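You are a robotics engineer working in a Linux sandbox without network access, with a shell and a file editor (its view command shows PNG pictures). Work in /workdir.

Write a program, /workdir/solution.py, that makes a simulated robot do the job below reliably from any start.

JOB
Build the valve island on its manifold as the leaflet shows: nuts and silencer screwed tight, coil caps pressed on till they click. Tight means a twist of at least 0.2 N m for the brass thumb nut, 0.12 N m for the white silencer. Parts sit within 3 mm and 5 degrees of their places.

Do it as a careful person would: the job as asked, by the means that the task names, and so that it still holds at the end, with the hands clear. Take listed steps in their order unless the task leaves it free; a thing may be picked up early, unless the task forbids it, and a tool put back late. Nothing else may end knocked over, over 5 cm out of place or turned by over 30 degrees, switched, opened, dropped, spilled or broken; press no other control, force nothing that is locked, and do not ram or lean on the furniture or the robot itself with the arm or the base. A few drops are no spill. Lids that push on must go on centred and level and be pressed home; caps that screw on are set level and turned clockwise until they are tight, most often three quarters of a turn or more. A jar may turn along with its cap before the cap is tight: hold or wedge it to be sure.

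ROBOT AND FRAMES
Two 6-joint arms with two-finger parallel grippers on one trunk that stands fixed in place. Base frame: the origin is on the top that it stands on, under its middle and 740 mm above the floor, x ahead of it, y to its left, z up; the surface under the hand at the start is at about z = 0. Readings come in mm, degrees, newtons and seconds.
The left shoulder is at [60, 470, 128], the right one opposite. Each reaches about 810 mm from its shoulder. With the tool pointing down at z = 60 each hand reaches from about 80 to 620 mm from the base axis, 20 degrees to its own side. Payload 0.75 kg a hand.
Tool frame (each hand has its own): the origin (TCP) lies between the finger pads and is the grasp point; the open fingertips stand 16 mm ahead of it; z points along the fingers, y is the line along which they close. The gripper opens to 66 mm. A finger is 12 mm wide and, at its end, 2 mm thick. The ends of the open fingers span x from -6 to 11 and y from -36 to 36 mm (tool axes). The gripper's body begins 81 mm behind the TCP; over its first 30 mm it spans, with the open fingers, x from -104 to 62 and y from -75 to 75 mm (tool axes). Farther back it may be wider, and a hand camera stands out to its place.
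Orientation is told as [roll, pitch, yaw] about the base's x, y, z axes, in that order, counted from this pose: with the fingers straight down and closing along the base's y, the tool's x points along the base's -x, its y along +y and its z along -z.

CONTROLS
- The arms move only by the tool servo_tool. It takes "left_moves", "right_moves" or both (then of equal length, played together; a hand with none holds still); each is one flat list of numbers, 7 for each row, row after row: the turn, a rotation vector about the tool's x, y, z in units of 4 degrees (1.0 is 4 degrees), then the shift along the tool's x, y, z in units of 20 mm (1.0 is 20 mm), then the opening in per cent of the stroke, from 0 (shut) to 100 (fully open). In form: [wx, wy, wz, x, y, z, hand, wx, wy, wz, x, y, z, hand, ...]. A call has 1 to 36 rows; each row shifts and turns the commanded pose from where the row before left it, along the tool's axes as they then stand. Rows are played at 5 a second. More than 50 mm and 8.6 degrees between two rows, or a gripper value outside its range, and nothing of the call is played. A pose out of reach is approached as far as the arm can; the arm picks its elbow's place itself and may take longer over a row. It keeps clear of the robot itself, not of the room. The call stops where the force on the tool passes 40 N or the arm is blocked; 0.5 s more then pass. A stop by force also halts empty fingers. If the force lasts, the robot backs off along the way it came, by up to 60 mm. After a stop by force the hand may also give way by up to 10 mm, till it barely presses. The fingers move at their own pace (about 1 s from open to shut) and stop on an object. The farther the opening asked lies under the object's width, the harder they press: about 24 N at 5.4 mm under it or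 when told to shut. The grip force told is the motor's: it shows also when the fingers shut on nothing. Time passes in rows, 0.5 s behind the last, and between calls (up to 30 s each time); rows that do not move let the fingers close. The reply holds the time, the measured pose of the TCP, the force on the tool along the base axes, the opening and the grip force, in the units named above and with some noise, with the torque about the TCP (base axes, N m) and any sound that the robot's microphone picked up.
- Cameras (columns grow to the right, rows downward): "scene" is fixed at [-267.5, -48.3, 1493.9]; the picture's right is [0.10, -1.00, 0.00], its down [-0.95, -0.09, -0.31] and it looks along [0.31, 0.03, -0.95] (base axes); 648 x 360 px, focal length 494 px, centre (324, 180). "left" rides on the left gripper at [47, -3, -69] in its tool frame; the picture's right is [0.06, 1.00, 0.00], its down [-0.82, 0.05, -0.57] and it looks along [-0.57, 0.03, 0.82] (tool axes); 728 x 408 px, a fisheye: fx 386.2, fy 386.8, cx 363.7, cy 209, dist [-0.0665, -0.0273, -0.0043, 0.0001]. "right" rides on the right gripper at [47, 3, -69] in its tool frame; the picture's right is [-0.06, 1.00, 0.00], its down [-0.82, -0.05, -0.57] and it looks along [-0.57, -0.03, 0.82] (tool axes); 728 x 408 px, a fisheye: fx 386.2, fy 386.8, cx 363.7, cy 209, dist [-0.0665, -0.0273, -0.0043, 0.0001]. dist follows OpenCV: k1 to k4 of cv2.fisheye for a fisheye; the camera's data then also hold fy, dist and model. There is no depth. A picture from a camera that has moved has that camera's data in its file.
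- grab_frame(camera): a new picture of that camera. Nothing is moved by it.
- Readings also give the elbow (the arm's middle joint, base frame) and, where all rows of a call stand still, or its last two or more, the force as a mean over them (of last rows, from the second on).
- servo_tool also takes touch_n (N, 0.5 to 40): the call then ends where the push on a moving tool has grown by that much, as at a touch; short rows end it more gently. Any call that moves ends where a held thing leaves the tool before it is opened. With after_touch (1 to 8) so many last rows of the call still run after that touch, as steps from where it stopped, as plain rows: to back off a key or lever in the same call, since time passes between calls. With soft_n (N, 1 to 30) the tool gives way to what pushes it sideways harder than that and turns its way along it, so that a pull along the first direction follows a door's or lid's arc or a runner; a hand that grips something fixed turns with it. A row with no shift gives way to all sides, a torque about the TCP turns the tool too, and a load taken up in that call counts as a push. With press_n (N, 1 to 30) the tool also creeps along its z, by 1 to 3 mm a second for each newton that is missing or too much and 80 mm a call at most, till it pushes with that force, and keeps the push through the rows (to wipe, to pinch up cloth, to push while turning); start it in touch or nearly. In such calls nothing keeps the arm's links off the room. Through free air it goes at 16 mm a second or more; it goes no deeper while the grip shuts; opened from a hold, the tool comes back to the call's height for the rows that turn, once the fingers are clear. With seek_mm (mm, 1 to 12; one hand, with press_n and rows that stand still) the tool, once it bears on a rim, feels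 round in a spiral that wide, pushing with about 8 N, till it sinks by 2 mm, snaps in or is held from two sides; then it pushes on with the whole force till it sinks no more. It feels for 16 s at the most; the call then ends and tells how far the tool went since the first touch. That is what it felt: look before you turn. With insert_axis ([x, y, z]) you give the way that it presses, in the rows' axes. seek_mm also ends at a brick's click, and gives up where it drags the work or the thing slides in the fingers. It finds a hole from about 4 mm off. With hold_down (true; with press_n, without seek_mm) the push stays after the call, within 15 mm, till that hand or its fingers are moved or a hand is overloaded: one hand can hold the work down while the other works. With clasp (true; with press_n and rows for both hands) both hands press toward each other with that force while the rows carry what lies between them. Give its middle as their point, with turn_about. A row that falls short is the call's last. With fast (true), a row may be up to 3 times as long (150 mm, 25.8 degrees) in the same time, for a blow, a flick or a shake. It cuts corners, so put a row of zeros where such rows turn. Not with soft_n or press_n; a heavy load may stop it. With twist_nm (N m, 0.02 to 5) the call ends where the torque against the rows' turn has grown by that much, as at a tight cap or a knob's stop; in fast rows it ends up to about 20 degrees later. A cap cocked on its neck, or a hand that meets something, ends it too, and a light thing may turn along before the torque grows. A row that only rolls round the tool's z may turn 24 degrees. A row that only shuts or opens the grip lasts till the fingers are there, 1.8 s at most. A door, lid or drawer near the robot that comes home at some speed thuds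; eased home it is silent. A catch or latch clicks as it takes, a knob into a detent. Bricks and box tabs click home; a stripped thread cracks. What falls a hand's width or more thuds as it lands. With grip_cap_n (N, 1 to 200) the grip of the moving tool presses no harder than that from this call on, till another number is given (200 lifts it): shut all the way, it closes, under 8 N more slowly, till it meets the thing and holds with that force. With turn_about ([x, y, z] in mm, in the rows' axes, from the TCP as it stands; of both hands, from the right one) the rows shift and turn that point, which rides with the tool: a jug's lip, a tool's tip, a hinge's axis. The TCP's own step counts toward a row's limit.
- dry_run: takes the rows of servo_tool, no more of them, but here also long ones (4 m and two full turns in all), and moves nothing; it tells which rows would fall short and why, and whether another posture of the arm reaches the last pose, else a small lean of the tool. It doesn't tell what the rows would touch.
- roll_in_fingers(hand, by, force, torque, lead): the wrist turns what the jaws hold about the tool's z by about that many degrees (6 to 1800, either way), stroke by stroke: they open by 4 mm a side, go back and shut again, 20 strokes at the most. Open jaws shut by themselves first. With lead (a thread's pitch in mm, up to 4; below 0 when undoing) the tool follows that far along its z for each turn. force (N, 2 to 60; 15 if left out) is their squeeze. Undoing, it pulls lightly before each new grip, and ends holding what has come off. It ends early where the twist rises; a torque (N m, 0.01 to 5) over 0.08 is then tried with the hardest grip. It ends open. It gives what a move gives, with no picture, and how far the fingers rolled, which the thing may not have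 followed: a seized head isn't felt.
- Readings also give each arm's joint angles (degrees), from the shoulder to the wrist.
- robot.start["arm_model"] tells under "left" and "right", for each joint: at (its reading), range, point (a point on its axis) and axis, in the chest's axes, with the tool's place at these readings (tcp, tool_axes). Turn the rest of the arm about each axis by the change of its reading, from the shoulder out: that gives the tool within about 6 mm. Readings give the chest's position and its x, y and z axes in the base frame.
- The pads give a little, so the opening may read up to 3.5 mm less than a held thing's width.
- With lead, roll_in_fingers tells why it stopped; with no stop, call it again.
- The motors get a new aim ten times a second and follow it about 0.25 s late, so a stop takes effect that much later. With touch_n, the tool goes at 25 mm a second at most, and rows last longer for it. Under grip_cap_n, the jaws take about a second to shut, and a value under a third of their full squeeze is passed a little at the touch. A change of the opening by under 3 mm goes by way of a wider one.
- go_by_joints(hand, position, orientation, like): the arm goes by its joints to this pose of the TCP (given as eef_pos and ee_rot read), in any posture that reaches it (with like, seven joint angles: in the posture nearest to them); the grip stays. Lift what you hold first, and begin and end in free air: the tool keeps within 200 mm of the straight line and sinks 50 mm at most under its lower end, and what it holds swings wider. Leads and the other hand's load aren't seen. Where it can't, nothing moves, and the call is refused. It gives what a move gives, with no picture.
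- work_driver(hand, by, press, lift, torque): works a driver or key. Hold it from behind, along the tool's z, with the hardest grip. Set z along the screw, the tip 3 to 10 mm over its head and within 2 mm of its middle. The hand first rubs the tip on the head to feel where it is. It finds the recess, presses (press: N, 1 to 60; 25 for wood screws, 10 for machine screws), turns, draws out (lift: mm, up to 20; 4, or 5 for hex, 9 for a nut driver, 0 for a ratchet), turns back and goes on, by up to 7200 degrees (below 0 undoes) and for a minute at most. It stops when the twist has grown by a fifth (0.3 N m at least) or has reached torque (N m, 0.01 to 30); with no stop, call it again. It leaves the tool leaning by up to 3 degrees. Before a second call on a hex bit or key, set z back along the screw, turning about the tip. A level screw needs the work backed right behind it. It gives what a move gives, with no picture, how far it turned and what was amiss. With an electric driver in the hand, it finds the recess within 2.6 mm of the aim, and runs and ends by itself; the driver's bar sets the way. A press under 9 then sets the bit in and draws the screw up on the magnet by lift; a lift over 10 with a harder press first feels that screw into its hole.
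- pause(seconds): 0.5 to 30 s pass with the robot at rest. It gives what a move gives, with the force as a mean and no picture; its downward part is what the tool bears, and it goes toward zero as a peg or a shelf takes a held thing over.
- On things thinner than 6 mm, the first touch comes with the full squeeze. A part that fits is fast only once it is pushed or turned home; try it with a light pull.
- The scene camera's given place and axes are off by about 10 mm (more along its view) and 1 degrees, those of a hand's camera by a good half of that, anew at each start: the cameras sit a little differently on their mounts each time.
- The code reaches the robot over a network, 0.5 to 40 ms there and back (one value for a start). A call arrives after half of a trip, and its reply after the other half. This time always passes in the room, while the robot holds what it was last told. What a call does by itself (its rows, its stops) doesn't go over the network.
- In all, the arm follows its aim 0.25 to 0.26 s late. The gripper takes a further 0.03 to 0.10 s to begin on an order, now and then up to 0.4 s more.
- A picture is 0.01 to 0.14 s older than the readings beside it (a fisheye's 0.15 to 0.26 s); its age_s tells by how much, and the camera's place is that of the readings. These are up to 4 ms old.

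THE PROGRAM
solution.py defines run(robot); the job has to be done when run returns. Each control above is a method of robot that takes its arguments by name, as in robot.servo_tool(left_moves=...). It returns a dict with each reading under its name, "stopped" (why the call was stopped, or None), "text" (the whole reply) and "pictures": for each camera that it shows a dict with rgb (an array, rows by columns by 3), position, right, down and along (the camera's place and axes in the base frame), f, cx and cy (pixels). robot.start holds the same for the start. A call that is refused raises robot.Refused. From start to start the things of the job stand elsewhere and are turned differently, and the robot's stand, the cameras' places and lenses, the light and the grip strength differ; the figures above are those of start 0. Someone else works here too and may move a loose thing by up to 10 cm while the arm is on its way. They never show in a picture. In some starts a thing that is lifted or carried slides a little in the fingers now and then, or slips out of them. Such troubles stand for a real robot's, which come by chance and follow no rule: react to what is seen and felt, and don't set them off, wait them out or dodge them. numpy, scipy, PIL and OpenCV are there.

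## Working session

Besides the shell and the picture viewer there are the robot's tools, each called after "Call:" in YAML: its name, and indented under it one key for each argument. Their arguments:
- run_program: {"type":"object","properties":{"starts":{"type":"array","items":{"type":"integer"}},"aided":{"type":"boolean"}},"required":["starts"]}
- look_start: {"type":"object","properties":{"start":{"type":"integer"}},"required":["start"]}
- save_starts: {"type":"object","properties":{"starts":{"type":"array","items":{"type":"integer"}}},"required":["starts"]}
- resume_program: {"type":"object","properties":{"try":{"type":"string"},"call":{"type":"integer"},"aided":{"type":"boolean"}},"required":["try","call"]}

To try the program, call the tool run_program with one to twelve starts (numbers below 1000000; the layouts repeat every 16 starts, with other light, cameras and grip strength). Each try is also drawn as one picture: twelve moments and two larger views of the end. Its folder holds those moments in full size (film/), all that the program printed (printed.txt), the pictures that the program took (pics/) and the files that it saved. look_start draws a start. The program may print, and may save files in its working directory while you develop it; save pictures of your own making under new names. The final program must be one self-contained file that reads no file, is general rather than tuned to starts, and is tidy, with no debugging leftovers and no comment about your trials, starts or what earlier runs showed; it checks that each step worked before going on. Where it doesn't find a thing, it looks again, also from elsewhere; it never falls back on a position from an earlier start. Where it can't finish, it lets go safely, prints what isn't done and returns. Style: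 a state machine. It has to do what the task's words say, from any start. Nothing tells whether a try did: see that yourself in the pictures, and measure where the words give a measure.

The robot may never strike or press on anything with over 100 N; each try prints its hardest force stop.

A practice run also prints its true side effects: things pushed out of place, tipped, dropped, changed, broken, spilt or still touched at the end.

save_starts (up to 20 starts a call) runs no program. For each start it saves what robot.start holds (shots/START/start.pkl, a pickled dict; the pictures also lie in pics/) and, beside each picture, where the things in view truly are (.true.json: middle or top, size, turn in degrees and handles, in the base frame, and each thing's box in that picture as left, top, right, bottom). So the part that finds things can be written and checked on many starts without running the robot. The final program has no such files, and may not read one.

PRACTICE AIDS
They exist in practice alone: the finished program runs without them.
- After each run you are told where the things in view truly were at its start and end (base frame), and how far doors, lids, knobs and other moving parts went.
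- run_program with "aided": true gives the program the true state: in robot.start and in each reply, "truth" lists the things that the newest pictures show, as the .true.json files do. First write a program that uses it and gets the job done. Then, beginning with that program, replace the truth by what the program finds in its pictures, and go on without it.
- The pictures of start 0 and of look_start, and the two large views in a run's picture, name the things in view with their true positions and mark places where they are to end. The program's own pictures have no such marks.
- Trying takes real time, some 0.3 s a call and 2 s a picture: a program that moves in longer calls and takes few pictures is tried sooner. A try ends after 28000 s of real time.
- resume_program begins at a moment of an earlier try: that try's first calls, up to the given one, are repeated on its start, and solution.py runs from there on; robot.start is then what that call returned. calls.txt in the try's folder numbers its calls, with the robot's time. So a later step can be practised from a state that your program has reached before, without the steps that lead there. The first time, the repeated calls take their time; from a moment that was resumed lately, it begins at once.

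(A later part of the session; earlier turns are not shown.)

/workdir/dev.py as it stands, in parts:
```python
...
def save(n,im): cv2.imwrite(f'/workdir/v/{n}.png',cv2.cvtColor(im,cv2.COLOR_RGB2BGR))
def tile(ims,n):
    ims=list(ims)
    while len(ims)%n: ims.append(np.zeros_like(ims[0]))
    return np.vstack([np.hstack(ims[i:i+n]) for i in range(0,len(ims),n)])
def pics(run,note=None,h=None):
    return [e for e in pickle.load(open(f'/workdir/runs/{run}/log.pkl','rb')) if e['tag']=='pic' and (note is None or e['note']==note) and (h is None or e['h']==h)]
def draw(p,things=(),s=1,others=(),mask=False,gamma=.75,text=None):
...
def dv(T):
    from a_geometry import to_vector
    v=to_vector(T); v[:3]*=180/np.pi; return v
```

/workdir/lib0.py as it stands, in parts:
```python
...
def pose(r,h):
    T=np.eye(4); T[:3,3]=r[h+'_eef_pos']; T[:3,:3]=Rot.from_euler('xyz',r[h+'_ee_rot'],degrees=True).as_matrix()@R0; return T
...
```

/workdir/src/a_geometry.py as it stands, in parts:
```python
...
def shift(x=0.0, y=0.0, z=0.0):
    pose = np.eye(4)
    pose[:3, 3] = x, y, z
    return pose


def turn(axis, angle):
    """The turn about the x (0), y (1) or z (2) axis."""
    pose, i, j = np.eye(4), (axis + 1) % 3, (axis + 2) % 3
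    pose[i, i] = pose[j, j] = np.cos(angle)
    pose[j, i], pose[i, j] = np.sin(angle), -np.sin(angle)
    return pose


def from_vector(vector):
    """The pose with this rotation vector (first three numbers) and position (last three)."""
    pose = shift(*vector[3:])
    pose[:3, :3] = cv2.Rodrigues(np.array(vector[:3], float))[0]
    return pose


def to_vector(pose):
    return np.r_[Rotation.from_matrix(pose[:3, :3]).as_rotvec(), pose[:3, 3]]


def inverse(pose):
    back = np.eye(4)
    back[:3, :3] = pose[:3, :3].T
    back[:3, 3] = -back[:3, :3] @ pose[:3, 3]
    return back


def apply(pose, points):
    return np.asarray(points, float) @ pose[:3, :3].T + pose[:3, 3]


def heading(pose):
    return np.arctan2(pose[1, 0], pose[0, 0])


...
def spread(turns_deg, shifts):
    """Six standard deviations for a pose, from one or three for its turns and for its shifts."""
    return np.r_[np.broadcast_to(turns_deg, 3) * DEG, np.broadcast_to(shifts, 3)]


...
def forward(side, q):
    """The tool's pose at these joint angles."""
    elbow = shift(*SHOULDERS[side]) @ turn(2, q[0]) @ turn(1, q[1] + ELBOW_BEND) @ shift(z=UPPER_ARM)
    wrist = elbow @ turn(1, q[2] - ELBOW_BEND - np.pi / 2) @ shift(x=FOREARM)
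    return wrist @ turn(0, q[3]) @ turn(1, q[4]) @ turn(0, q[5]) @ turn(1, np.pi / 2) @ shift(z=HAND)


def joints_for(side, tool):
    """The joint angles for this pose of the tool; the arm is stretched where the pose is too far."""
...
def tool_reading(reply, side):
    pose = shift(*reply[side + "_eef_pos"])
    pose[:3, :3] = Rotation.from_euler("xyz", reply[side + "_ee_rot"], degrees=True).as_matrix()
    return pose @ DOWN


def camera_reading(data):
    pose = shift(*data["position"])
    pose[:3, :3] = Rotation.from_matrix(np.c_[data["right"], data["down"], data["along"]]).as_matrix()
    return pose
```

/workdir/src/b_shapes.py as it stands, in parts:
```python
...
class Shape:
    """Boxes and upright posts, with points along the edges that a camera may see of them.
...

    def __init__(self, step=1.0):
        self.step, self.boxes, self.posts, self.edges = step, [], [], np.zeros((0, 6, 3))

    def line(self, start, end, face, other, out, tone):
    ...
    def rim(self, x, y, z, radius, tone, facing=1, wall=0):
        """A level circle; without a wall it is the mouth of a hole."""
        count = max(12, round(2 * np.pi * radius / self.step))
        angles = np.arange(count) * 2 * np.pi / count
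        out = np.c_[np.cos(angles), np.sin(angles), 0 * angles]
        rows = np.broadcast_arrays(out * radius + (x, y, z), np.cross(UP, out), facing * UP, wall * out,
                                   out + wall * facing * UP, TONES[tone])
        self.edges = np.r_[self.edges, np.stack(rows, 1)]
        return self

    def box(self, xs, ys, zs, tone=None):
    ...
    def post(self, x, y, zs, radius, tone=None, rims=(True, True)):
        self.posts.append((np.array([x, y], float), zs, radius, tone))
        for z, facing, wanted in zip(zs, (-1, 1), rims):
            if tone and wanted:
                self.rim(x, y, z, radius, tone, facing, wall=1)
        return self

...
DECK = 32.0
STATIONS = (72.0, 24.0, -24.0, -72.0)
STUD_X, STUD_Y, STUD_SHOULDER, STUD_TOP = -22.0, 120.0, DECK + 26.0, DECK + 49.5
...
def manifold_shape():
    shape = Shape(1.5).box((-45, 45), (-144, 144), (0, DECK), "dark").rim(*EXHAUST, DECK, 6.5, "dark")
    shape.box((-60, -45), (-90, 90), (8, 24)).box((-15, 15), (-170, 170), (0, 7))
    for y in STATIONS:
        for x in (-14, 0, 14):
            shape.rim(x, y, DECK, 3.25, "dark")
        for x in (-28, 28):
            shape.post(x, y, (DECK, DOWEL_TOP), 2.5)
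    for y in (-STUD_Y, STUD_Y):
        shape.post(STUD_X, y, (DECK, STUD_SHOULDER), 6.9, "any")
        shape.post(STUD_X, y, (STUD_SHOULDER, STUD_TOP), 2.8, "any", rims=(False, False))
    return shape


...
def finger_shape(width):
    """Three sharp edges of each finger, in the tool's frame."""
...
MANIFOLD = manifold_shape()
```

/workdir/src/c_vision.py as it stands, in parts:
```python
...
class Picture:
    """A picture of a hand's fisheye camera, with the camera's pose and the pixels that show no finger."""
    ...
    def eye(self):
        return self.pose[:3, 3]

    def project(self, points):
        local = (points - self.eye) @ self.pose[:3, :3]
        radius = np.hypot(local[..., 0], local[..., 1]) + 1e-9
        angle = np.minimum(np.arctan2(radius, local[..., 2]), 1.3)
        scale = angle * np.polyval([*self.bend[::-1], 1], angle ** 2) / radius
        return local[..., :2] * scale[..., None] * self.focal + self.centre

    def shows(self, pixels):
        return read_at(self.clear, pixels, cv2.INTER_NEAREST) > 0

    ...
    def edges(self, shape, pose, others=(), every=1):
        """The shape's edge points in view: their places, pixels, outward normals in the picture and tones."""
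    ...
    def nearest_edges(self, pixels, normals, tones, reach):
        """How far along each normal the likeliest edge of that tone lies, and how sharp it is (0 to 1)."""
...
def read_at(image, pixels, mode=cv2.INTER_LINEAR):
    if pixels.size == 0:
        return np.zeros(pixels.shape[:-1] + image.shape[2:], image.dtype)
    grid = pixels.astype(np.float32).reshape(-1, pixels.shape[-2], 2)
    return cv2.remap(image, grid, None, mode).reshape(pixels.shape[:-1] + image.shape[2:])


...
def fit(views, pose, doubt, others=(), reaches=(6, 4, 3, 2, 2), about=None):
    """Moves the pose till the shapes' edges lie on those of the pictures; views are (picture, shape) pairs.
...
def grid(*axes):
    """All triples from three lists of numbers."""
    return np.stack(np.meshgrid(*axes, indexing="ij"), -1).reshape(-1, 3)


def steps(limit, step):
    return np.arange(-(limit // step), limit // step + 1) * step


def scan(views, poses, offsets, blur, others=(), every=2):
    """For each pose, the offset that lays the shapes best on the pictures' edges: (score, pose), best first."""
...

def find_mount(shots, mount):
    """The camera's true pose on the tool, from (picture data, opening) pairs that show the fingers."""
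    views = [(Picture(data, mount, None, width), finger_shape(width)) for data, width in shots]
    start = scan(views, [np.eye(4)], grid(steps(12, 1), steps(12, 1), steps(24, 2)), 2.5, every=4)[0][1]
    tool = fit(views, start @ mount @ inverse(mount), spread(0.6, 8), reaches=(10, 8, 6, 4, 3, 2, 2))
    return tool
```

View /workdir/v/a.png

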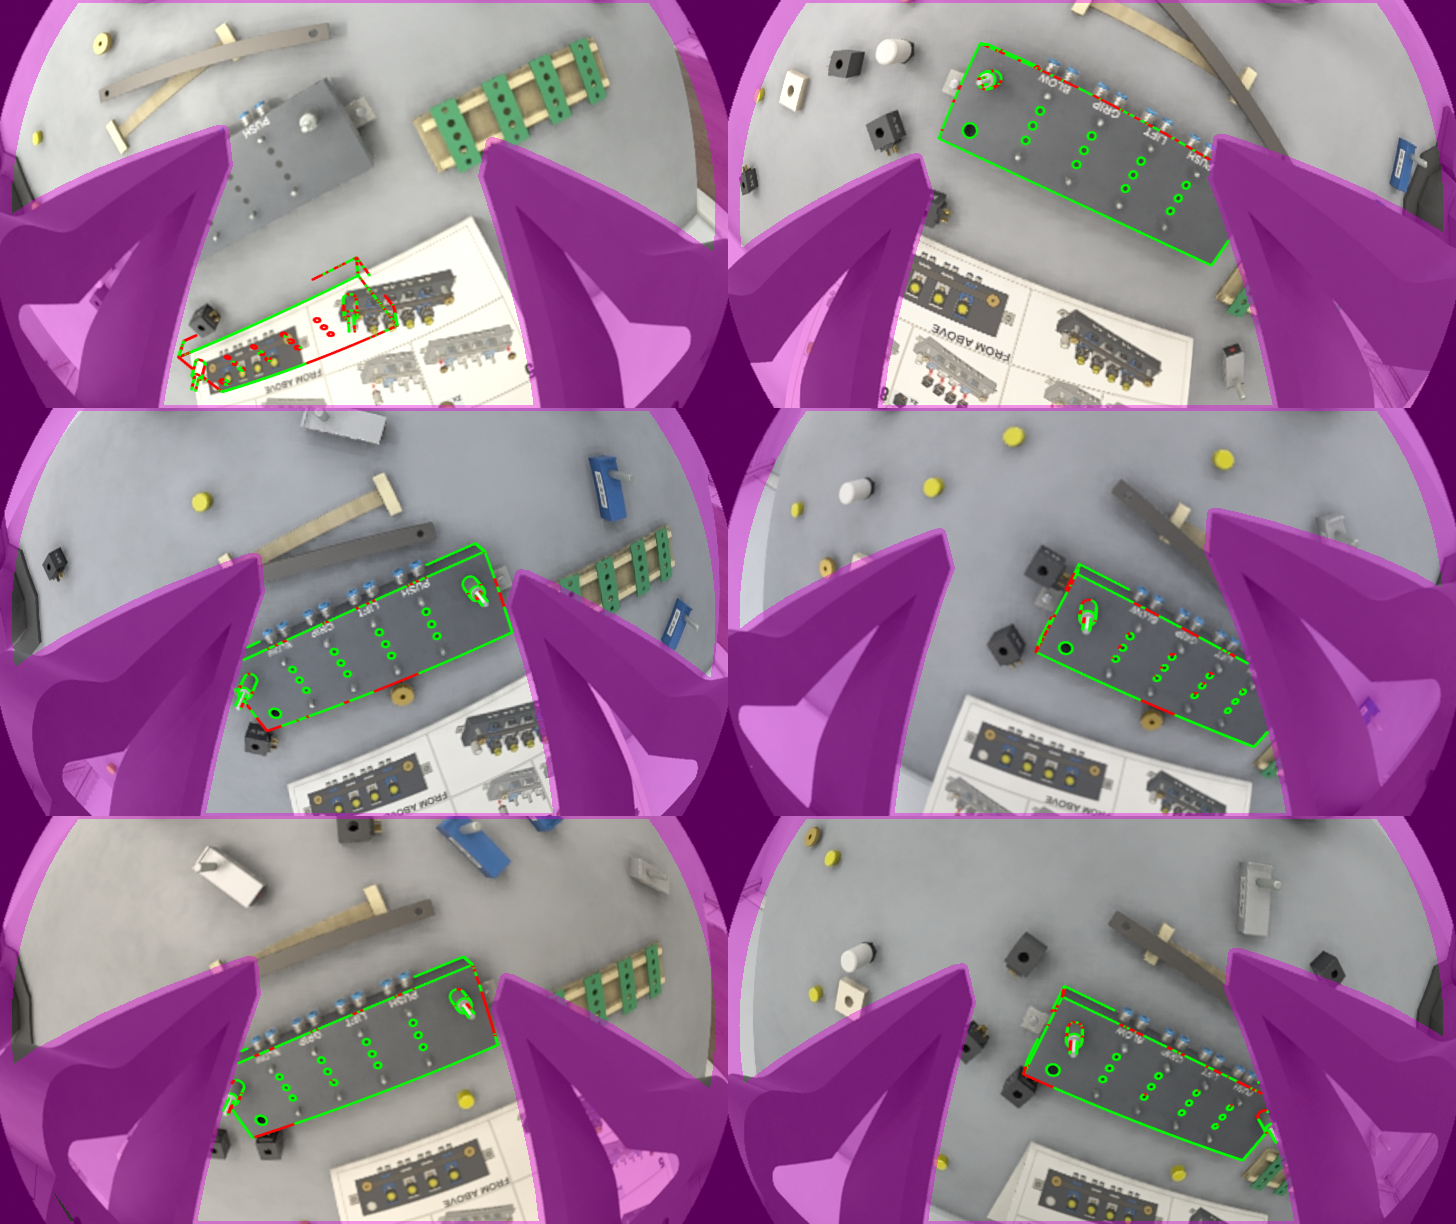

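```bash
cd /workdir; python3 - <<'E'
s=open('src/c_vision.py').read()
s=s[:s.index('def find_mount')]
s+='''def adjoint(pose):
    """Carries a small turn and shift from the pose's axes into those that it is given in."""
    matrix = np.kron(np.eye(2), pose[:3, :3])
    matrix[3:, :3] = np.cross(pose[:3, 3], pose[:3, :3].T).T
    return matrix


def find_manifold(picture):
    """Searches the middle of the table, in a picture whose pose is only roughly known."""
    views = [(picture, MANIFOLD)]
    starts = scan(views, [shift(x=320) @ turn(2, yaw * DEG) for yaw in steps(24, 3)],
                  grid(steps(140, 6), steps(140, 6), [0]), blur=3, every=8)
    return max((fit(views, pose, spread(5, 30), reaches=(14, 12, 10, 8, 6, 4, 3, 2, 2)) for _, pose in starts[:3]),
               key=lambda found: found.support)


class Calibration:
    """Where an arm's tool and camera truly are in the world, given its joint readings."""

    DOUBT = np.r_[np.array([30, 0.5, 0.5, 4, 4, 4]) * DEG, 1000, 1000, 15]
    WOBBLE = spread(0.12, 0.35)

    def __init__(self, side, told_mount):
        self.side, self.told_mount, self.seen_mount = side, told_mount, told_mount
        self.sightings = []
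        self.adopt(np.zeros(15))

    def adopt(self, values):
        """The values: the base's yaw, five joint offsets, the base's place, the camera's move on its mount."""
        self.values, self.offsets = values, np.r_[0, values[1:6]]
        self.base = shift(*values[6:9]) @ turn(2, values[0])
        self.mount = from_vector(values[9:]) @ self.seen_mount

    def tool(self, q):
        return self.base @ forward(self.side, q + self.offsets)

    def joints(self, tool):
        return joints_for(self.side, inverse(self.base) @ tool) - self.offsets

    def joints_in(self, data):
        return joints_for(self.side, camera_reading(data) @ inverse(self.told_mount))

    def picture(self, data, width):
        return Picture(data, self.tool(self.joints_in(data)) @ self.mount, self.mount, width)

    def see_fingers(self, shots):
        """Finds the camera's place on the tool from (picture data, opening) pairs."""
        views = [(Picture(data, self.told_mount, None, width), finger_shape(width)) for data, width in shots]
        start = scan(views, [np.eye(4)], grid(steps(12, 1), steps(12, 1), steps(24, 2)), blur=2.5, every=4)[0][1]
        found = fit(views, start, spread(0.6, 8), reaches=(10, 8, 6, 4, 3, 2, 2))
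        self.seen_mount = inverse(found.pose) @ self.told_mount
        self.adopt(self.values)
        return found.support > 0.6

    def see_manifold(self, data, picture, found):
        """Adds a view in which the manifold was found, and fits the values to all such views."""
        camera = inverse(found.pose) @ picture.pose
        carry = adjoint(inverse(camera))
        covariance = carry @ np.linalg.inv(found.information + np.diag(1 / spread(5, 30) ** 2)) @ carry.T
        weights = np.linalg.inv(np.linalg.cholesky(covariance + np.diag(self.WOBBLE ** 2)))
        if not self.sightings:
            base = inverse(shift(*found.pose[:2, 3]) @ turn(2, heading(found.pose)))
            self.adopt(np.r_[heading(base), np.zeros(5), base[:3, 3], np.zeros(6)])
        self.sightings.append((self.joints_in(data), camera, weights))

        def misfit(values):
            self.adopt(values)
            gaps = [w @ to_vector(inverse(self.tool(q) @ self.mount) @ seen) for q, seen, w in self.sightings]
            return np.concatenate([*gaps, values[:9] / self.DOUBT, values[9:] / spread(0.3, 0.25)])

        scale = np.r_[[DEG] * 6, [4] * 3, spread(1, 4)]
        self.adopt(least_squares(misfit, self.values, loss="soft_l1", x_scale=scale, ftol=1e-4).x)
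'''
open('src/c_vision.py','w').write(s)
E
cat > t2.py <<'E'
from dev import *
from c_vision import *
out={}
for s in range(12):
    L=pickle.load(open(f'runs/006_start{s}/log.pkl','rb')); M0=L[0]['M']
    for h in SHOULDERS:
        E=pics(f'006_start{s}',None,h); F=[e for e in E if e['note']=='fingers']; X0=inverse(tool_reading(F[0]['r'],h))@camera_reading(F[0]['pic'])
        t=time.time(); c=Calibration(h,X0); c.see_fingers([(e['pic'],e['r'][h+'_width']) for e in F]); sup=[]
        for e in [E[5]]+E[6:9]:
            p=c.picture(e['pic'],66); m=find_manifold(p)
            if m.support>.7: break
        c.see_manifold(e['pic'],p,m)
        for e2 in E[6:9]+[E[5],E[4]]:
            if e2 is e: continue
            p=c.picture(e2['pic'],66); v=[(p,MANIFOLD)]
            T=scan(v,[turn(2,a*DEG) for a in steps(4,2)],grid(steps(24,3),steps(24,3),[0]),3,every=6)[0][1]
            m=fit(v,T,spread(3,15),reaches=(12,10,8,6,4,3,2,2)); sup.append((round(float(m.support),2),round(float(np.linalg.norm(m.pose[:3,3])),1)))
            if m.support>.65: c.see_manifold(e2['pic'],p,m)
        R=np.array([dv(inverse(c.tool(q)@c.mount)@seen) for q,seen,w in c.sightings])
        print(s,h[0],np.degrees(c.values[:6]),c.values[6:9]+[*M0[:2],0],dv(from_vector(c.values[9:])),sup,np.abs(R).max(0)[3:].max().round(2),round(time.time()-t,1))
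        out[s,h]=c
pickle.dump(out,open('v/cal.pkl','wb'))
E
python3 t2.py
```

```text
0 l [-0.6  -0.34  0.17  0.49  0.15  1.84] [-1.7   1.76 -1.99] [ 0.12 -0.08  0.01 -1.24 -0.06 -0.04] [(0.88, 1.8), (0.84, 1.6), (0.77, 2.9), (0.77, 4.0)] 3.21 6.6
0 r [-1.92 -0.4  -0.05  4.23  0.12 -2.  ] [10.69  0.95 -3.16] [ 0.17 -0.17 -0.01 -0.74  0.14 -0.05] [(0.85, 1.7), (0.87, 2.2), (0.86, 1.0), (0.8, 5.7)] 2.85 4.5
1 l [ 0.69 -0.3   0.   -2.08 -0.39 -1.41] [ 3.82  1.01 -2.94] [-0.08 -0.16 -0.01 -0.32 -0.07 -0.06] [(0.44, 12.0), (0.8, 4.0), (0.73, 1.2), (0.77, 4.0)] 4.85 4.4
1 r [-0.59 -0.54  0.27 -0.8   2.02 -1.84] [ 6.45  6.93 -6.07] [ 0.13 -0.21 -0.01 -0.31  0.1  -0.04] [(0.73, 5.8), (0.67, 1.8), (0.66, 1.9), (0.78, 8.0)] 2.19 4.8
2 l [-0.36  0.03  0.22  2.14  1.29 -3.67] [ 0.06 -2.73 -1.22] [-0.04  0.01 -0.02 -0.04 -0.06 -0.01] [(0.79, 8.0), (0.78, 0.6), (0.83, 1.8), (0.84, 3.0)] 9.26 4.1
2 r [ 0.05 -0.42  0.52 -1.89  1.37 -2.62] [ 1.04  6.06 -2.15] [-0.11 -0.2  -0.01 -0.31  0.07 -0.03] [(0.88, 6.8), (0.89, 1.3), (0.86, 0.5), (0.88, 3.8)] 5.83 4.3
3 l [-0.37 -0.14  0.26 -0.67  0.13 -1.03] [2.81 4.78 0.2 ] [ 0.23  0.01 -0.01  0.01  0.04 -0.01] [(0.29, 23.7), (0.78, 3.6), (0.63, 1.3), (0.51, 11.6)] 3.62 3.2
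3 r [ 0.5   0.09  0.48 -1.13  1.59 -1.61] [ 5.09 -0.76  3.54] [-0.3  -0.45 -0.01 -0.06  0.03 -0.01] [(0.67, 5.0), (0.69, 1.8), (0.54, 0.5), (0.75, 3.3)] 2.38 3.3
4 l [ 0.09  0.02  0.34 -0.82  0.36  2.02] [4.25 1.05 1.38] [-0.02 -0.17  0.01 -0.06  0.04 -0.02] [(0.38, 9.6), (0.77, 4.9), (0.63, 1.5), (0.72, 5.3)] 6.57 4.2
4 r [-0.51 -0.12  0.36  0.52 -1.54  2.7 ] [-3.23  2.63  2.01] [ 0.02 -0.33  0.01 -0.25  0.06 -0.03] [(0.74, 8.6), (0.88, 0.7), (0.65, 0.7), (0.86, 2.0)] 5.71 4.5
5 l [ 0.3  -0.25 -0.18 -0.35  1.47 -1.85] [ 5.36 -0.67 -4.11] [ 0.13 -0.18 -0.01 -0.05 -0.08 -0.03] [(0.3, 20.0), (0.87, 4.6), (0.84, 0.7), (0.93, 3.3)] 4.29 4.0
5 r [-0.56 -0.07  0.07  1.12  0.32 -1.6 ] [ 5.17  0.44 -0.84] [ 0.09 -0.21 -0.01 -0.27 -0.02 -0.03] [(0.81, 3.4), (0.83, 1.8), (0.71, 0.7), (0.76, 3.4)] 3.53 4.4
6 l [ 0.04 -0.11  0.41 -2.06  0.16 -0.93] [6.89 5.33 0.62] [ 0.26 -0.2  -0.01 -0.02 -0.03 -0.02] [(0.31, 18.9), (0.85, 3.1), (0.7, 1.9), (0.9, 4.3)] 1.63 4.1
6 r [-1.07 -0.1   0.16  3.49 -0.11 -2.38] [ 9.   -2.15  1.18] [-0.03 -0.35 -0.01 -0.26  0.09 -0.03] [(0.73, 4.6), (0.86, 1.8), (0.66, 0.8), (0.85, 3.4)] 2.88 4.4
7 l [ 0.23 -0.29  0.04 -2.9   1.14  5.7 ] [11.12  6.66  0.15] [ 0.38 -0.11  0.02 -0.13 -0.25 -0.04] [(0.28, 18.1), (0.85, 8.1), (0.69, 0.7), (0.79, 3.6)] 4.39 4.5
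7 r [ 0.91 -0.01  0.19 -2.66 -1.22  2.18] [-10.52   1.38  -0.81] [ 0.06 -0.04  0.01 -0.25 -0.03 -0.01] [(0.78, 4.0), (0.87, 1.7), (0.74, 0.6), (0.81, 2.0)] 2.96 2.8
8 l [ 0.15 -0.05  0.29 -2.77  1.55  0.42] [13.96  7.21  1.93] [ 0.08 -0.22  0.   -0.16 -0.03 -0.04] [(0.28, 16.5), (0.82, 0.9), (0.65, 5.9), (0.77, 2.6)] 4.68 2.7
8 r [-0.93 -0.01  0.23  2.18 -1.96  0.56] [0.97 0.02 0.87] [-0.05 -0.28  0.   -0.26 -0.03 -0.04] [(0.74, 1.5), (0.81, 1.3), (0.6, 0.9), (0.74, 3.2)] 4.93 3.0
9 l [-0.32 -0.19 -0.   -0.42  0.09 -4.01] [-0.14  2.97 -1.01] [ 0.03 -0.22 -0.02 -0.1  -0.02 -0.03] [(0.43, 20.4), (0.88, 9.1), (0.83, 1.0), (0.89, 2.7)] 1.54 2.8
9 r [ 0.02  0.03 -0.16 -0.22  0.07  0.51] [-1.86 -0.4   0.14] [-0.14 -0.14  0.   -0.28  0.09 -0.04] [(0.8, 3.8), (0.88, 1.8), (0.73, 1.5), (0.85, 1.7)] 2.41 2.9
10 l [ 0.34  0.02  0.03  0.62  3.09 -0.23] [9.4  0.5  1.58] [-0.01  0.   -0.    0.    0.   -0.  ] [(0.3, 18.3), (0.64, 1.2), (0.43, 30.2), (0.44, 14.9)] 0.01 5.9
10 r [-1.51  0.02  0.02  0.79  1.82  0.09] [12.16  2.56  0.35] [ 0.01  0.01  0.    0.   -0.   -0.  ] [(0.62, 1.4), (0.6, 1.3), (0.56, 1.5), (0.33, 14.2)] 0.0 8.0
11 l [ 0.06 -0.06  0.08 -1.59 -0.37 -1.07] [ 3.38  5.28 -0.94] [-0.07 -0.24 -0.01  0.    0.05  0.  ] [(0.29, 18.3), (0.59, 2.0), (0.71, 1.9), (0.68, 4.9)] 2.82 7.2
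11 r [-0.73 -0.23  0.53  0.98 -0.65 -2.21] [4.51 2.19 0.07] [-0.06 -0.47 -0.01 -0.04  0.01 -0.02] [(0.35, 10.2), (0.81, 5.9), (0.58, 1.8), (0.8, 7.8)] 8.36 4.2
```

```bash
cd /workdir; cat > t1.py <<'E'
from dev import *
from c_vision import *
C=pickle.load(open('v/cal.pkl','rb')); ims=[]
for s,h,k in [(3,'left',6),(5,'left',6),(10,'left',7),(10,'right',7),(11,'left',7),(4,'left',8)]:
    e=pics(f'006_start{s}',None,h)[k]; p=C[s,h].picture(e['pic'],66); ims.append(draw(p,[(MANIFOLD,np.eye(4))],text=f'{s} {h} {k}'))
save('a',tile(ims,2))
E
python3 t1.py
```

```text
(no output)
```

View /workdir/v/a.png

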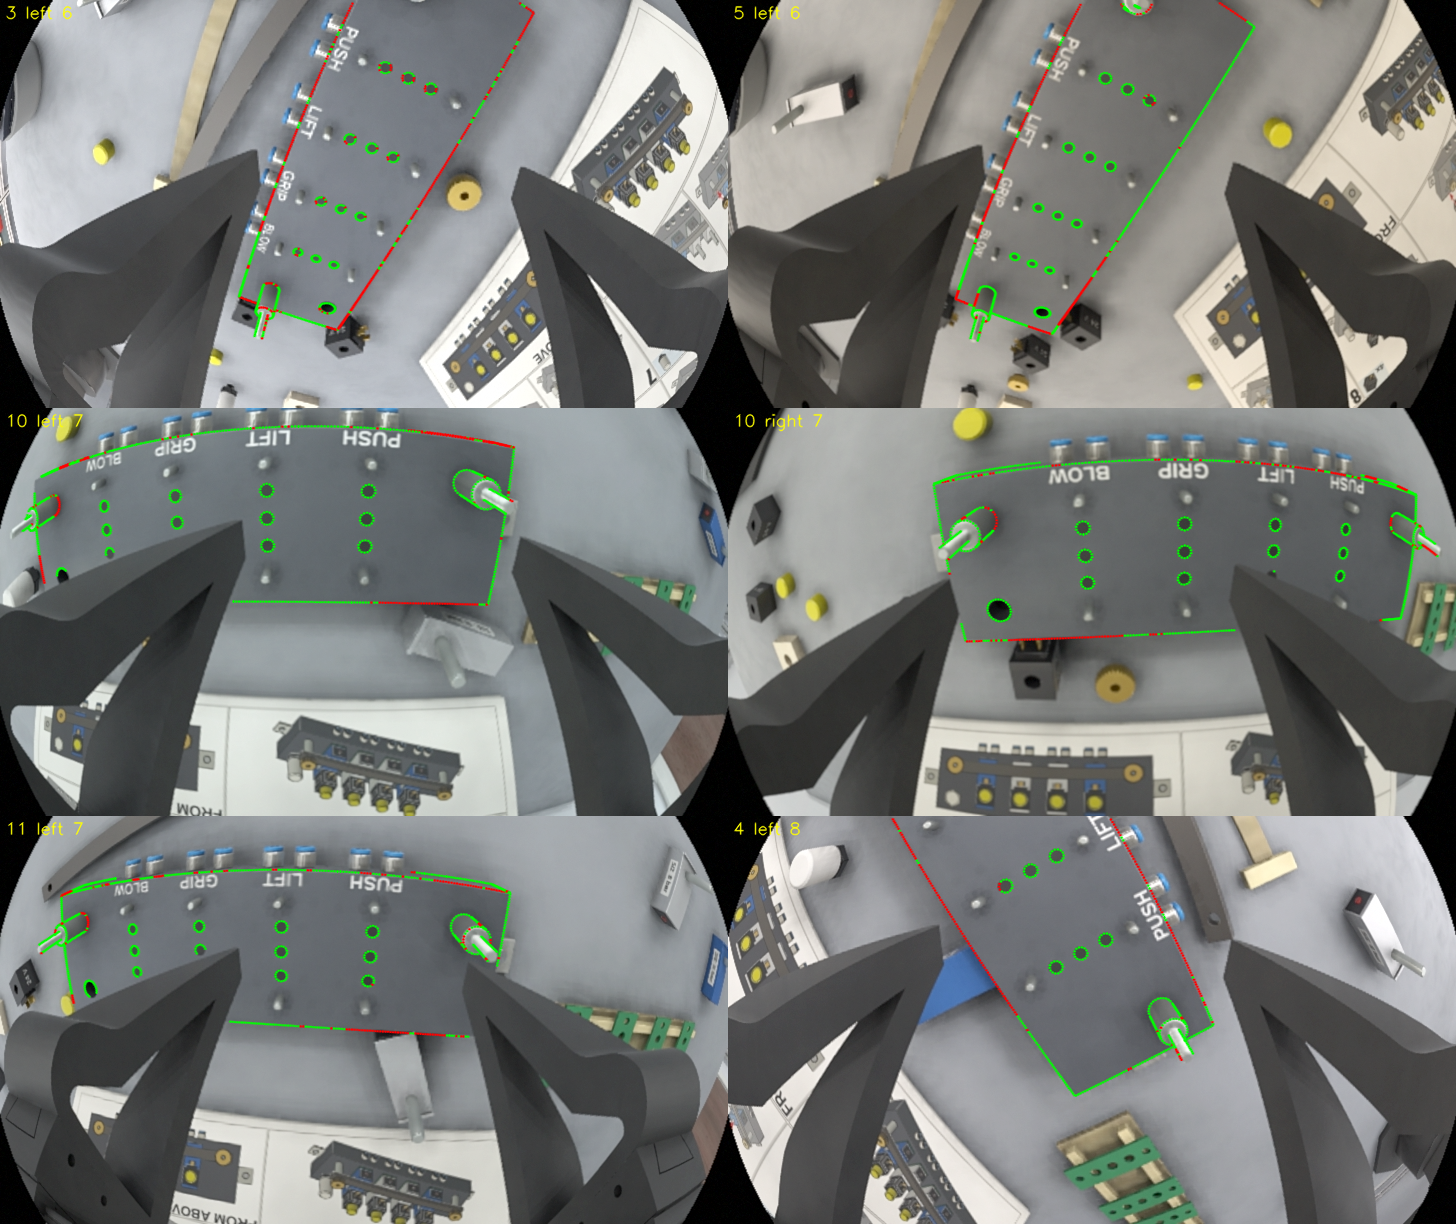

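```bash
cd /workdir; python3 - <<'E'
s=open('src/b_shapes.py').read()
s=s.replace('''    def __init__(self, step=1.0):
        self.step, self.boxes''','''    def __init__(self, step=1.0):
        """Straight edges get a point every step, round ones every mm."""
        self.step, self.boxes''')
s=s.replace("round(2 * np.pi * radius / self.step)","round(2 * np.pi * radius)")
s=s.replace("Shape(1.5).box((-45","Shape(4).box((-45")
s=s.replace('''        shape.post(STUD_X, y, (DECK, STUD_SHOULDER), 6.9, "any")''','''        shape.post(STUD_X, y, (DECK, STUD_SHOULDER), 6.9, "any", rims=(False, True))''')
open('src/b_shapes.py','w').write(s)
E
cat >> dev.py <<'E'
def refine(build,g,groups,free=None,reaches=(3,2,2,2),doubt=None,prior=1.):
    """groups: list of dict(views=[picture], pose=, others=, doubt=); shared parameters g"""
    from c_vision import apply,inverse,from_vector,to_vector,spread
    g=dict(g); free=list(free or g); m=len(free); g0=dict(g)
    for G in groups: G.setdefault('about',G['pose'])
    for R in reaches:
        S0=build(g); SS=[[build({**g,k:g[k]+e}) for e in(1e-3,-1e-3)] for k in free]; D=[]
        for G in groups:
            rows=[]; T=G['pose']
            for p in G['views']:
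                P,uv,n,t=p.edges(S0,T,G.get('others',()))
                if len(P)<5: continue
                d,w=p.nearest_edges(uv,n,t,R); pu=np.stack([((p.project(P+.01*a)-uv)*n).sum(1)/.01 for a in T[:3,:3].T],1); K=[]
                for S in SS:
                    k=np.zeros(len(P))
                    for s,e in zip(S,(1e-3,-1e-3)):
                        u2=p.edges(s,T,G.get('others',()))[1]
                        if u2.shape==uv.shape and np.abs(u2-uv).max()<.1: k=((u2-uv)*n).sum(1)/e; break
                    K.append(k)
                rows.append(np.c_[np.cross(apply(inverse(T),P),pu),pu,np.array(K).T,d,w])
            if rows: D.append([G,np.concatenate(rows),np.zeros(6)])
        y=np.zeros(m)
        for s in np.maximum(R/np.arange(2,6),.5):
            A=np.eye(m)/prior**2*.1; b=np.zeros(m); Z=[]
            for G,r,x in D:
                J,K,d,w=r[:,:6],r[:,6:-2],r[:,-2],r[:,-1]; W=np.diag(1/G.get('doubt',spread(5,30))**2); x0=to_vector(inverse(G['about'])@G['pose'])
                ww=w/(1+((d-J@x-K@y)/s)**2)**2/(2*s)**2; Hi=np.linalg.inv(J.T@(J*ww[:,None])+W); B=J.T@(K*ww[:,None]); a=J.T@(ww*d)-W@x0
                A+=K.T@(K*ww[:,None])-B.T@Hi@B; b+=K.T@(ww*d)-B.T@Hi@a; Z.append((Hi,B,a))
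            y=np.linalg.solve(A,b)
            for dd,(Hi,B,a) in zip(D,Z): dd[2]=Hi@(a-B@y)
        for k,dy in zip(free,y): g[k]+=dy
        for G,r,x in D: G['pose']=G['pose']@from_vector(x); G['support']=((np.abs(r[:,-2]-r[:,:6]@x-r[:,6:-2]@y)<1)*np.minimum(2*r[:,-1],1)).mean()
    print({k:(round(float(g[k]),2),round(float(s),2)) for k,s in zip(free,np.sqrt(np.diag(np.linalg.inv(A))))},np.mean([G['support'] for G,_,_ in D]).round(3))
    return g
E
sed -i 's/steps(24,3),steps(24,3),\[0\]),3,every=6/steps(20,2),steps(20,2),[0]),2,every=3/' t2.py; sed -i 's/grid(steps(140, 6), steps(140, 6), \[0\]), blur=3, every=8/grid(steps(140, 5), steps(140, 5), [0]), blur=2.5, every=5/' src/c_vision.py; python3 t2.py
```

```text
0 l [-0.5  -0.29  0.09  0.42  0.19  1.96] [-1.37  1.61 -2.16] [ 0.12 -0.13  0.01 -1.16 -0.03 -0.04] [(0.94, 1.8), (0.91, 1.7), (0.86, 2.7), (0.85, 3.8)] 4.09 8.0
0 r [-1.42 -0.14  0.09  4.4  -0.15 -1.57] [10.47 -1.84 -0.7 ] [ 0.04 -0.3  -0.01 -0.4   0.12 -0.03] [(0.92, 1.2), (0.93, 2.0), (0.91, 0.9), (0.94, 5.0)] 1.47 5.3
1 l [ 0.62 -0.2  -0.18 -2.11 -0.18 -1.53] [ 4.01  1.27 -2.95] [ 0.04 -0.19 -0.01 -0.37 -0.07 -0.05] [(0.81, 5.7), (0.9, 1.0), (0.83, 0.8), (0.86, 2.3)] 4.63 5.2
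1 r [-0.78 -0.37  0.23 -0.69  2.08 -2.01] [ 7.4   8.03 -4.93] [ 0.07 -0.36 -0.01 -0.09  0.05 -0.02] [(0.85, 5.6), (0.78, 1.7), (0.78, 1.2), (0.86, 6.3)] 1.55 5.1
2 l [-0.3   0.    0.13  2.12  1.39 -3.62] [ 0.3  -3.02 -1.99] [-0.06 -0.02 -0.02 -0.04 -0.07 -0.01] [(0.88, 8.1), (0.88, 0.6), (0.91, 1.0), (0.86, 2.1)] 2.29 5.4
2 r [ 0.16 -0.28  0.3  -1.77  1.52 -2.51] [ 1.35  4.91 -2.06] [-0.17 -0.24 -0.01 -0.25  0.02 -0.03] [(0.92, 6.1), (0.94, 1.3), (0.91, 0.5), (0.95, 2.9)] 2.64 5.0
3 l [-0.39 -0.09  0.23 -0.98  0.07 -1.1 ] [3.43 6.1  0.6 ] [ 0.15 -0.06 -0.01  0.03  0.   -0.01] [(0.79, 4.0), (0.88, 0.8), (0.78, 1.3), (0.91, 1.0)] 2.54 4.4
3 r [ 0.26  0.05  0.26 -1.08  1.9  -1.84] [5.91 0.96 1.97] [-0.3  -0.51 -0.01 -0.04  0.07 -0.02] [(0.82, 4.9), (0.79, 1.4), (0.73, 0.9), (0.83, 3.3)] 2.04 4.5
4 l [ 0.15  0.03  0.06 -0.75  0.62  2.07] [ 3.63  0.93 -0.36] [ 0.09 -0.06  0.01 -0.19  0.   -0.03] [(0.82, 5.5), (0.86, 1.0), (0.76, 1.4), (0.85, 3.1)] 3.21 5.4
4 r [-0.51 -0.05  0.14  0.57 -1.35  2.74] [-2.99  2.56  1.67] [-0.02 -0.4   0.01 -0.13 -0.01 -0.01] [(0.86, 8.8), (0.94, 0.7), (0.82, 0.5), (0.92, 0.9)] 2.2 5.1
5 l [ 0.62 -0.26 -0.56 -0.35  1.82 -1.65] [ 5.61 -2.23 -6.13] [ 0.09 -0.18 -0.01 -0.07 -0.14 -0.03] [(0.81, 5.6), (0.92, 0.7), (0.9, 0.1), (0.98, 3.0)] 3.11 4.8
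5 r [-0.66 -0.04  0.04  1.17  0.45 -1.67] [ 5.77  1.36 -0.7 ] [ 0.06 -0.28 -0.01 -0.11 -0.07 -0.01] [(0.9, 3.1), (0.9, 1.3), (0.81, 0.2), (0.86, 2.0)] 1.3 5.2
6 l [ 0.47 -0.37  0.1  -2.1   0.63 -0.68] [ 8.16  2.54 -3.08] [ 0.22 -0.24 -0.   -0.02  0.04 -0.02] [(0.84, 3.6), (0.91, 0.8), (0.81, 0.6), (0.95, 2.7)] 3.1 5.0
6 r [-1.23 -0.12  0.12  3.51  0.01 -2.52] [ 9.31 -0.97  0.81] [-0.01 -0.43 -0.01 -0.18  0.07 -0.02] [(0.86, 4.4), (0.92, 1.1), (0.8, 0.4), (0.9, 2.6)] 2.86 5.1
7 l [-0.03 -0.19 -0.07 -3.02  1.15  5.44] [10.92  8.64  0.45] [ 0.5  -0.18  0.02 -0.15 -0.32 -0.03] [(0.85, 8.1), (0.92, 2.0), (0.83, 0.6), (0.89, 0.8)] 3.99 5.1
7 r [ 0.7   0.14 -0.   -2.6  -1.11  2.01] [-10.18   2.04  -0.5 ] [ 0.06 -0.1   0.01 -0.2  -0.06 -0.01] [(0.89, 4.1), (0.92, 1.5), (0.84, 0.3), (0.89, 2.3)] 4.18 5.0
8 l [ 0.28 -0.12 -0.05 -2.62  2.07  0.48] [13.73  5.25 -0.44] [ 0.18 -0.1   0.   -0.45 -0.03 -0.04] [(0.79, 2.0), (0.89, 1.5), (0.77, 5.6), (0.85, 1.1)] 4.07 5.1
8 r [-0.85  0.12  0.18  2.26 -2.02  0.65] [ 0.93 -0.96  1.75] [-0.04 -0.26  0.   -0.21 -0.02 -0.03] [(0.86, 1.5), (0.9, 1.0), (0.77, 0.6), (0.88, 1.8)] 5.3 5.0
9 l [-0.01 -0.26 -0.15 -0.53  0.28 -3.8 ] [ 0.65  1.39 -2.25] [ 0.   -0.33 -0.02 -0.12 -0.11 -0.02] [(0.87, 11.8), (0.94, 0.9), (0.88, 0.2), (0.94, 1.3)] 2.05 5.5
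9 r [-0.05  0.11 -0.21 -0.17  0.19  0.49] [-1.37  0.38  0.74] [-0.19 -0.21  0.   -0.11  0.05 -0.03] [(0.89, 3.4), (0.92, 1.7), (0.83, 1.0), (0.91, 2.0)] 2.77 5.4
10 l [-0.82 -0.42 -0.09  0.19  3.86 -1.9 ] [11.42  3.8  -3.05] [ 0.01 -0.19 -0.01 -0.23  0.05 -0.02] [(0.76, 1.1), (0.78, 1.1), (0.63, 0.7), (0.73, 2.7)] 5.78 9.4
10 r [0.43 0.11 0.41 1.28 1.58 1.97] [10.33 -5.5   2.86] [-0.14 -0.17  0.01 -0.18  0.07 -0.03] [(0.79, 1.9), (0.88, 0.2), (0.78, 0.5), (0.73, 3.3)] 4.8 5.5
11 l [ 0.08 -0.11 -0.14 -1.57  0.02 -1.05] [ 3.99  4.05 -2.1 ] [-0.03 -0.18 -0.01  0.04  0.09 -0.  ] [(0.74, 3.8), (0.89, 0.6), (0.75, 1.4), (0.8, 3.3)] 1.76 5.0
11 r [-0.95 -0.15  0.16  0.99 -0.28 -2.37] [ 4.65  3.47 -0.82] [-0.06 -0.43 -0.01 -0.14 -0.02 -0.02] [(0.8, 4.8), (0.88, 1.6), (0.76, 0.9), (0.9, 2.1)] 7.73 5.2
```

```bash
cd /workdir; cat > t3.py <<'E'
from dev import *
from c_vision import *
C=pickle.load(open('v/cal.pkl','rb')); G=[]
for s in range(12):
    for h in SHOULDERS:
        for e in pics(f'006_start{s}','manifold',h):
            p=C[s,h].picture(e['pic'],66); G.append(dict(views=[p],pose=fit([(p,MANIFOLD)],np.eye(4),spread(1,3)).pose))
for h in SHOULDERS:
    for e in pics('005_start0','manifold',h):
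        p=C[0,h].picture(e['pic'],66); f=fit([(p,MANIFOLD)],np.eye(4),spread(1,3))
        if f.support>.7: G.append(dict(views=[p],pose=f.pose))
print(len(G))
def build(g):
    shape = Shape(4).box((g['x0'], g['x1']), (g['y0'], g['y1']), (g['z0'], DECK), "dark").rim(g['ex'],g['ey'], DECK, g['er'], "dark")
    for y in STATIONS:
        for x in (-1, 0, 1): shape.rim(x*g['px'], y, DECK+g['pz'], g['pr'], "dark")
        for x in (-1,1): shape.post(x*g['dx'], y, (DECK, DECK+g['dh']), g['dr'],'light',rims=(False,False)).rim(x*g['dx'],y,DECK+g['dt'],g['dtr'],'light')
    for y in (-1,1):
        shape.post(g['sx'], y*g['sy'], (DECK, DECK+g['sh']), g['sr'], "any",rims=(False,True))
        shape.post(g['sx'], y*g['sy'], (DECK+g['sh'], DECK+g['th']), g['tr'], "any", rims=(False, True))
    return shape
g=dict(x0=-45,x1=45,y0=-144,y1=144,z0=0,ex=26.7,ey=-120,er=6.5,px=14,pz=0,pr=3.25,dx=28,dh=7,dr=2.5,dt=9,dtr=1.3,sx=-22,sy=120,sh=26,sr=6.9,th=49.5,tr=2.8)
g=refine(build,g,G,reaches=(3,2,2,2,2))
S=build(g); ims=[]
for k in np.argsort([np.linalg.norm(x['views'][0].eye-[0,0,32]) for x in G])[:2]: ims.append(draw(G[k]['views'][0],[(S,G[k]['pose'])],2))
save('a',tile(ims,1))
E
python3 t3.py
```

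```text
124
{'x0': (-44.87, 0.02), 'x1': (44.94, 0.03), 'y0': (-144.74, 0.06), 'y1': (144.67, 0.06), 'z0': (0.2, 0.24), 'ex': (27.01, 0.03), 'ey': (-119.99, 0.04), 'er': (6.52, 0.02), 'px': (14.07, 0.01), 'pz': (0.45, 0.05), 'pr': (3.27, 0.0), 'dx': (28.06, 0.01), 'dh': (7.0, 3.16), 'dr': (2.28, 0.02), 'dt': (10.68, 0.06), 'dtr': (1.79, 0.01), 'sx': (-21.9, 0.02), 'sy': (119.95, 0.03), 'sh': (26.43, 0.06), 'sr': (6.9, 0.01), 'th': (49.65, 0.08), 'tr': (2.86, 0.02)} 0.855
```

```bash
cd /workdir; cat > t1.py <<'E'
from dev import *
from c_vision import *
C=pickle.load(open('v/cal.pkl','rb')); ims=[]
def ortho(p,c,z,w,h,s):
    v,u=np.mgrid[:h,:w]; P=np.stack([c[0]-(v-h/2)/s,c[1]-(u-w/2)/s,np.full(u.shape,z)],-1); uv=p.project(P); return read_at(p.rgb,uv),p.shows(uv)
for s in (0,3,4,7):
    acc=[]
    for h in SHOULDERS:
        for e in pics(f'006_start{s}','survey',h):
            p=C[s,h].picture(e['pic'],66); im,ok=ortho(p,(-20,0),0,730,480,.55); im=im.astype(np.float32); im[~ok]=np.nan; acc.append(im)
    im=np.nan_to_num(np.nanmedian(acc,0)).astype(np.uint8)
    for x in range(-400,401,100): cv2.putText(im,str(x),(0,int(240-(x+20)*.55)),0,.4,(255,255,0)); im[int(240-(x+20)*.55),::6]=(255,0,0)
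    for y in range(-600,601,100): im[::6,int(365-y*.55)]=(255,0,0)
    print(s,C[s,'left'].base[:3,3]); ims.append(im)
save('b',tile(ims,2))
E
python3 t1.py 2>&1 | grep -v Warn
```

```text
  im=np.nan_to_num(np.nanmedian(acc,0)).astype(np.uint8)
0 [-271.37   56.61   -2.16]
3 [-366.57  -38.9     0.6 ]
4 [-366.37    5.93   -0.36]
7 [-309.08   13.64    0.45]
```

View /workdir/v/b.png

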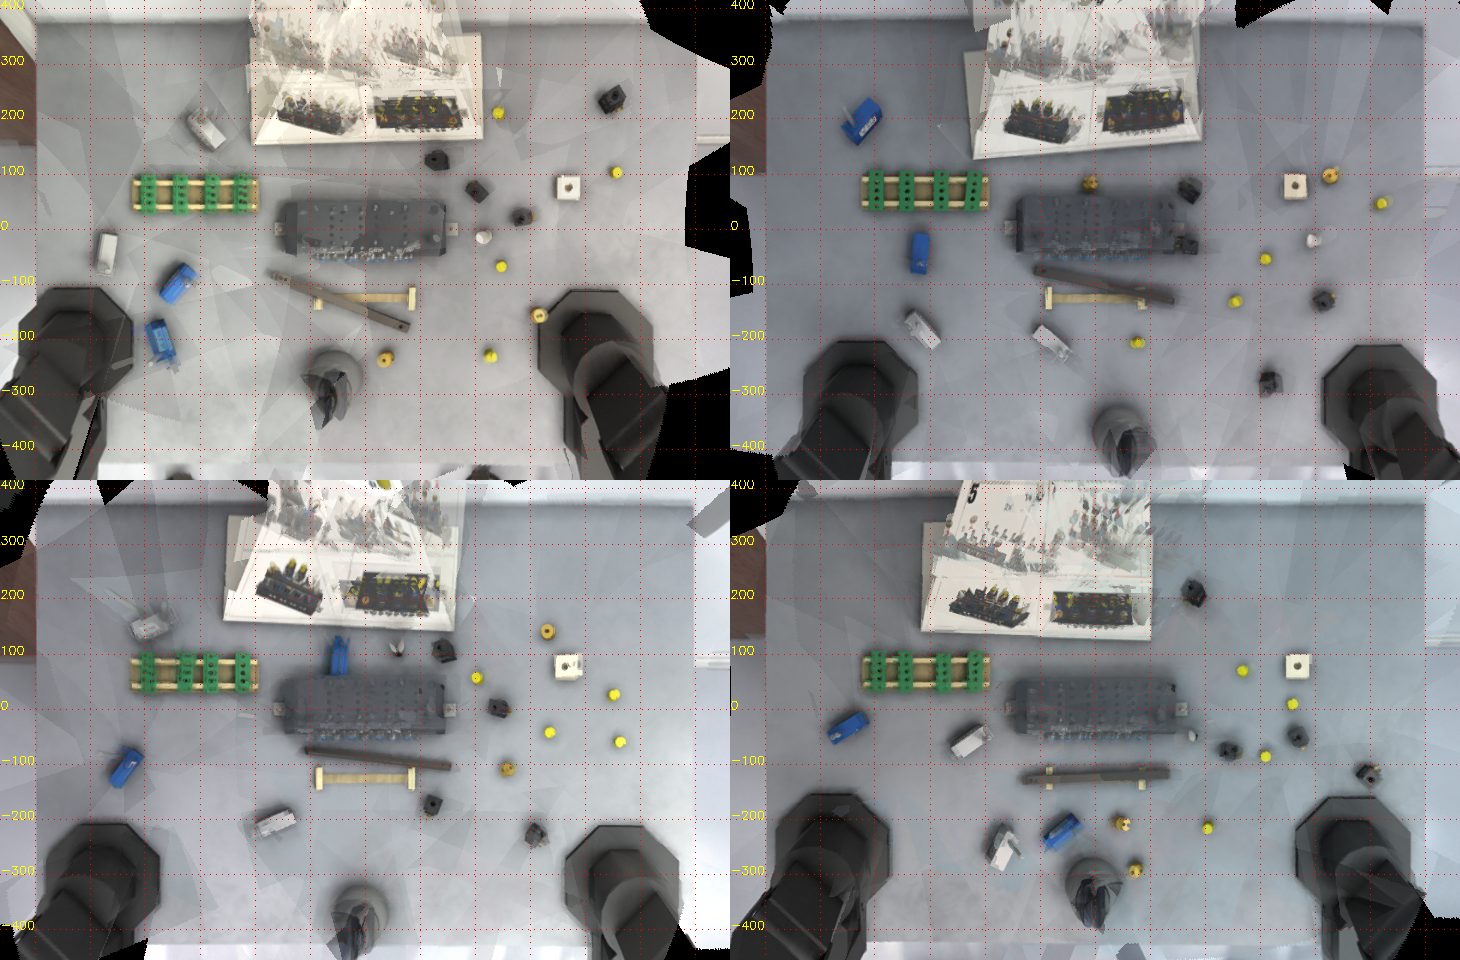

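View /workdir/runs/006_start7/film.png

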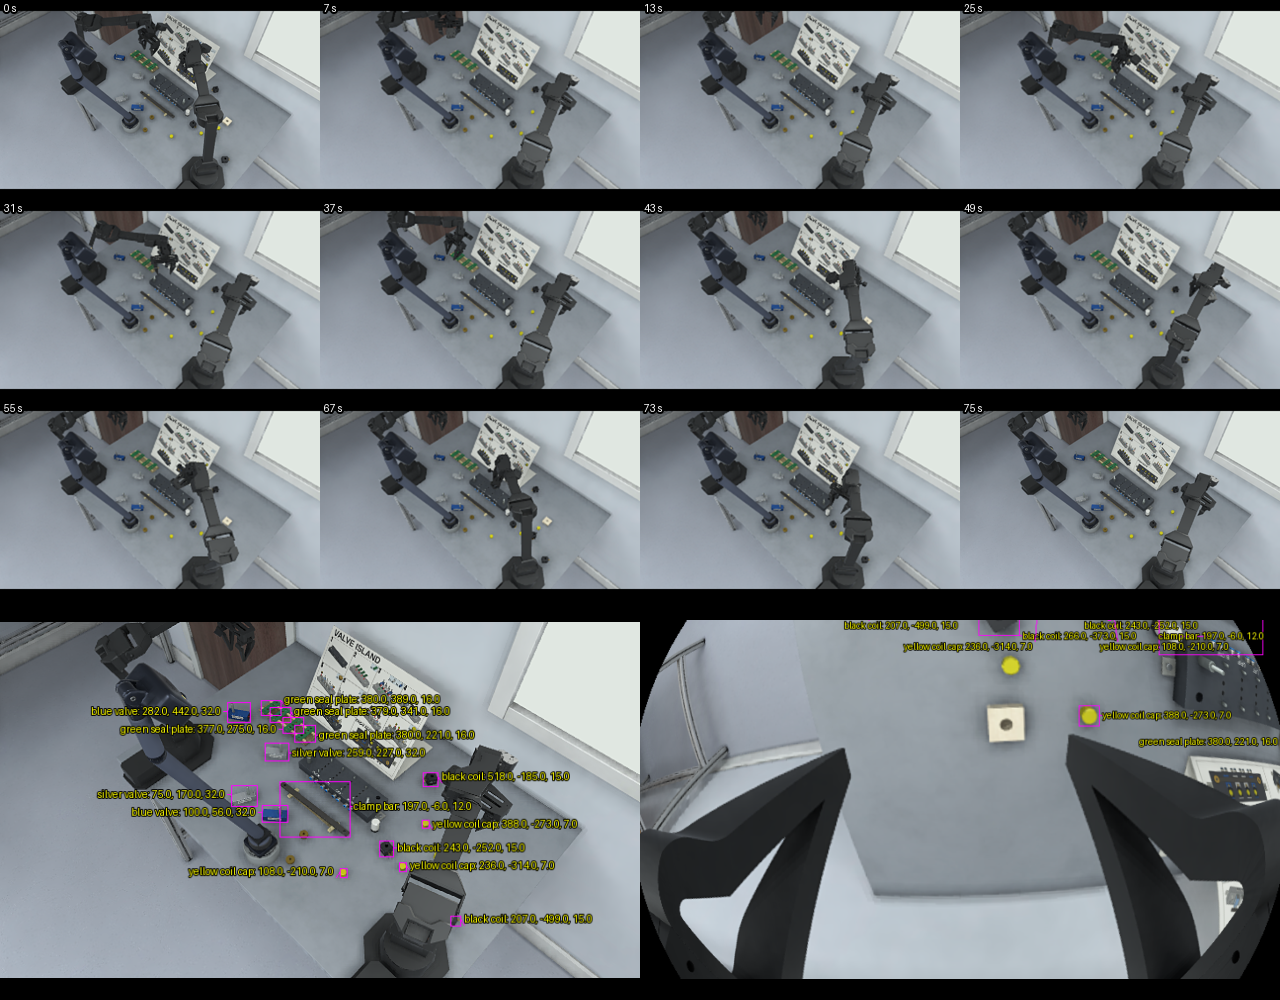

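```bash
cd /workdir; ls runs/006_start7/film
```

```text
00_0s.png
01_7s.png
02_13s.png
03_25s.png
04_31s.png
05_37s.png
06_43s.png
07_49s.png
08_55s.png
09_67s.png
10_73s.png
11_75s.png
```

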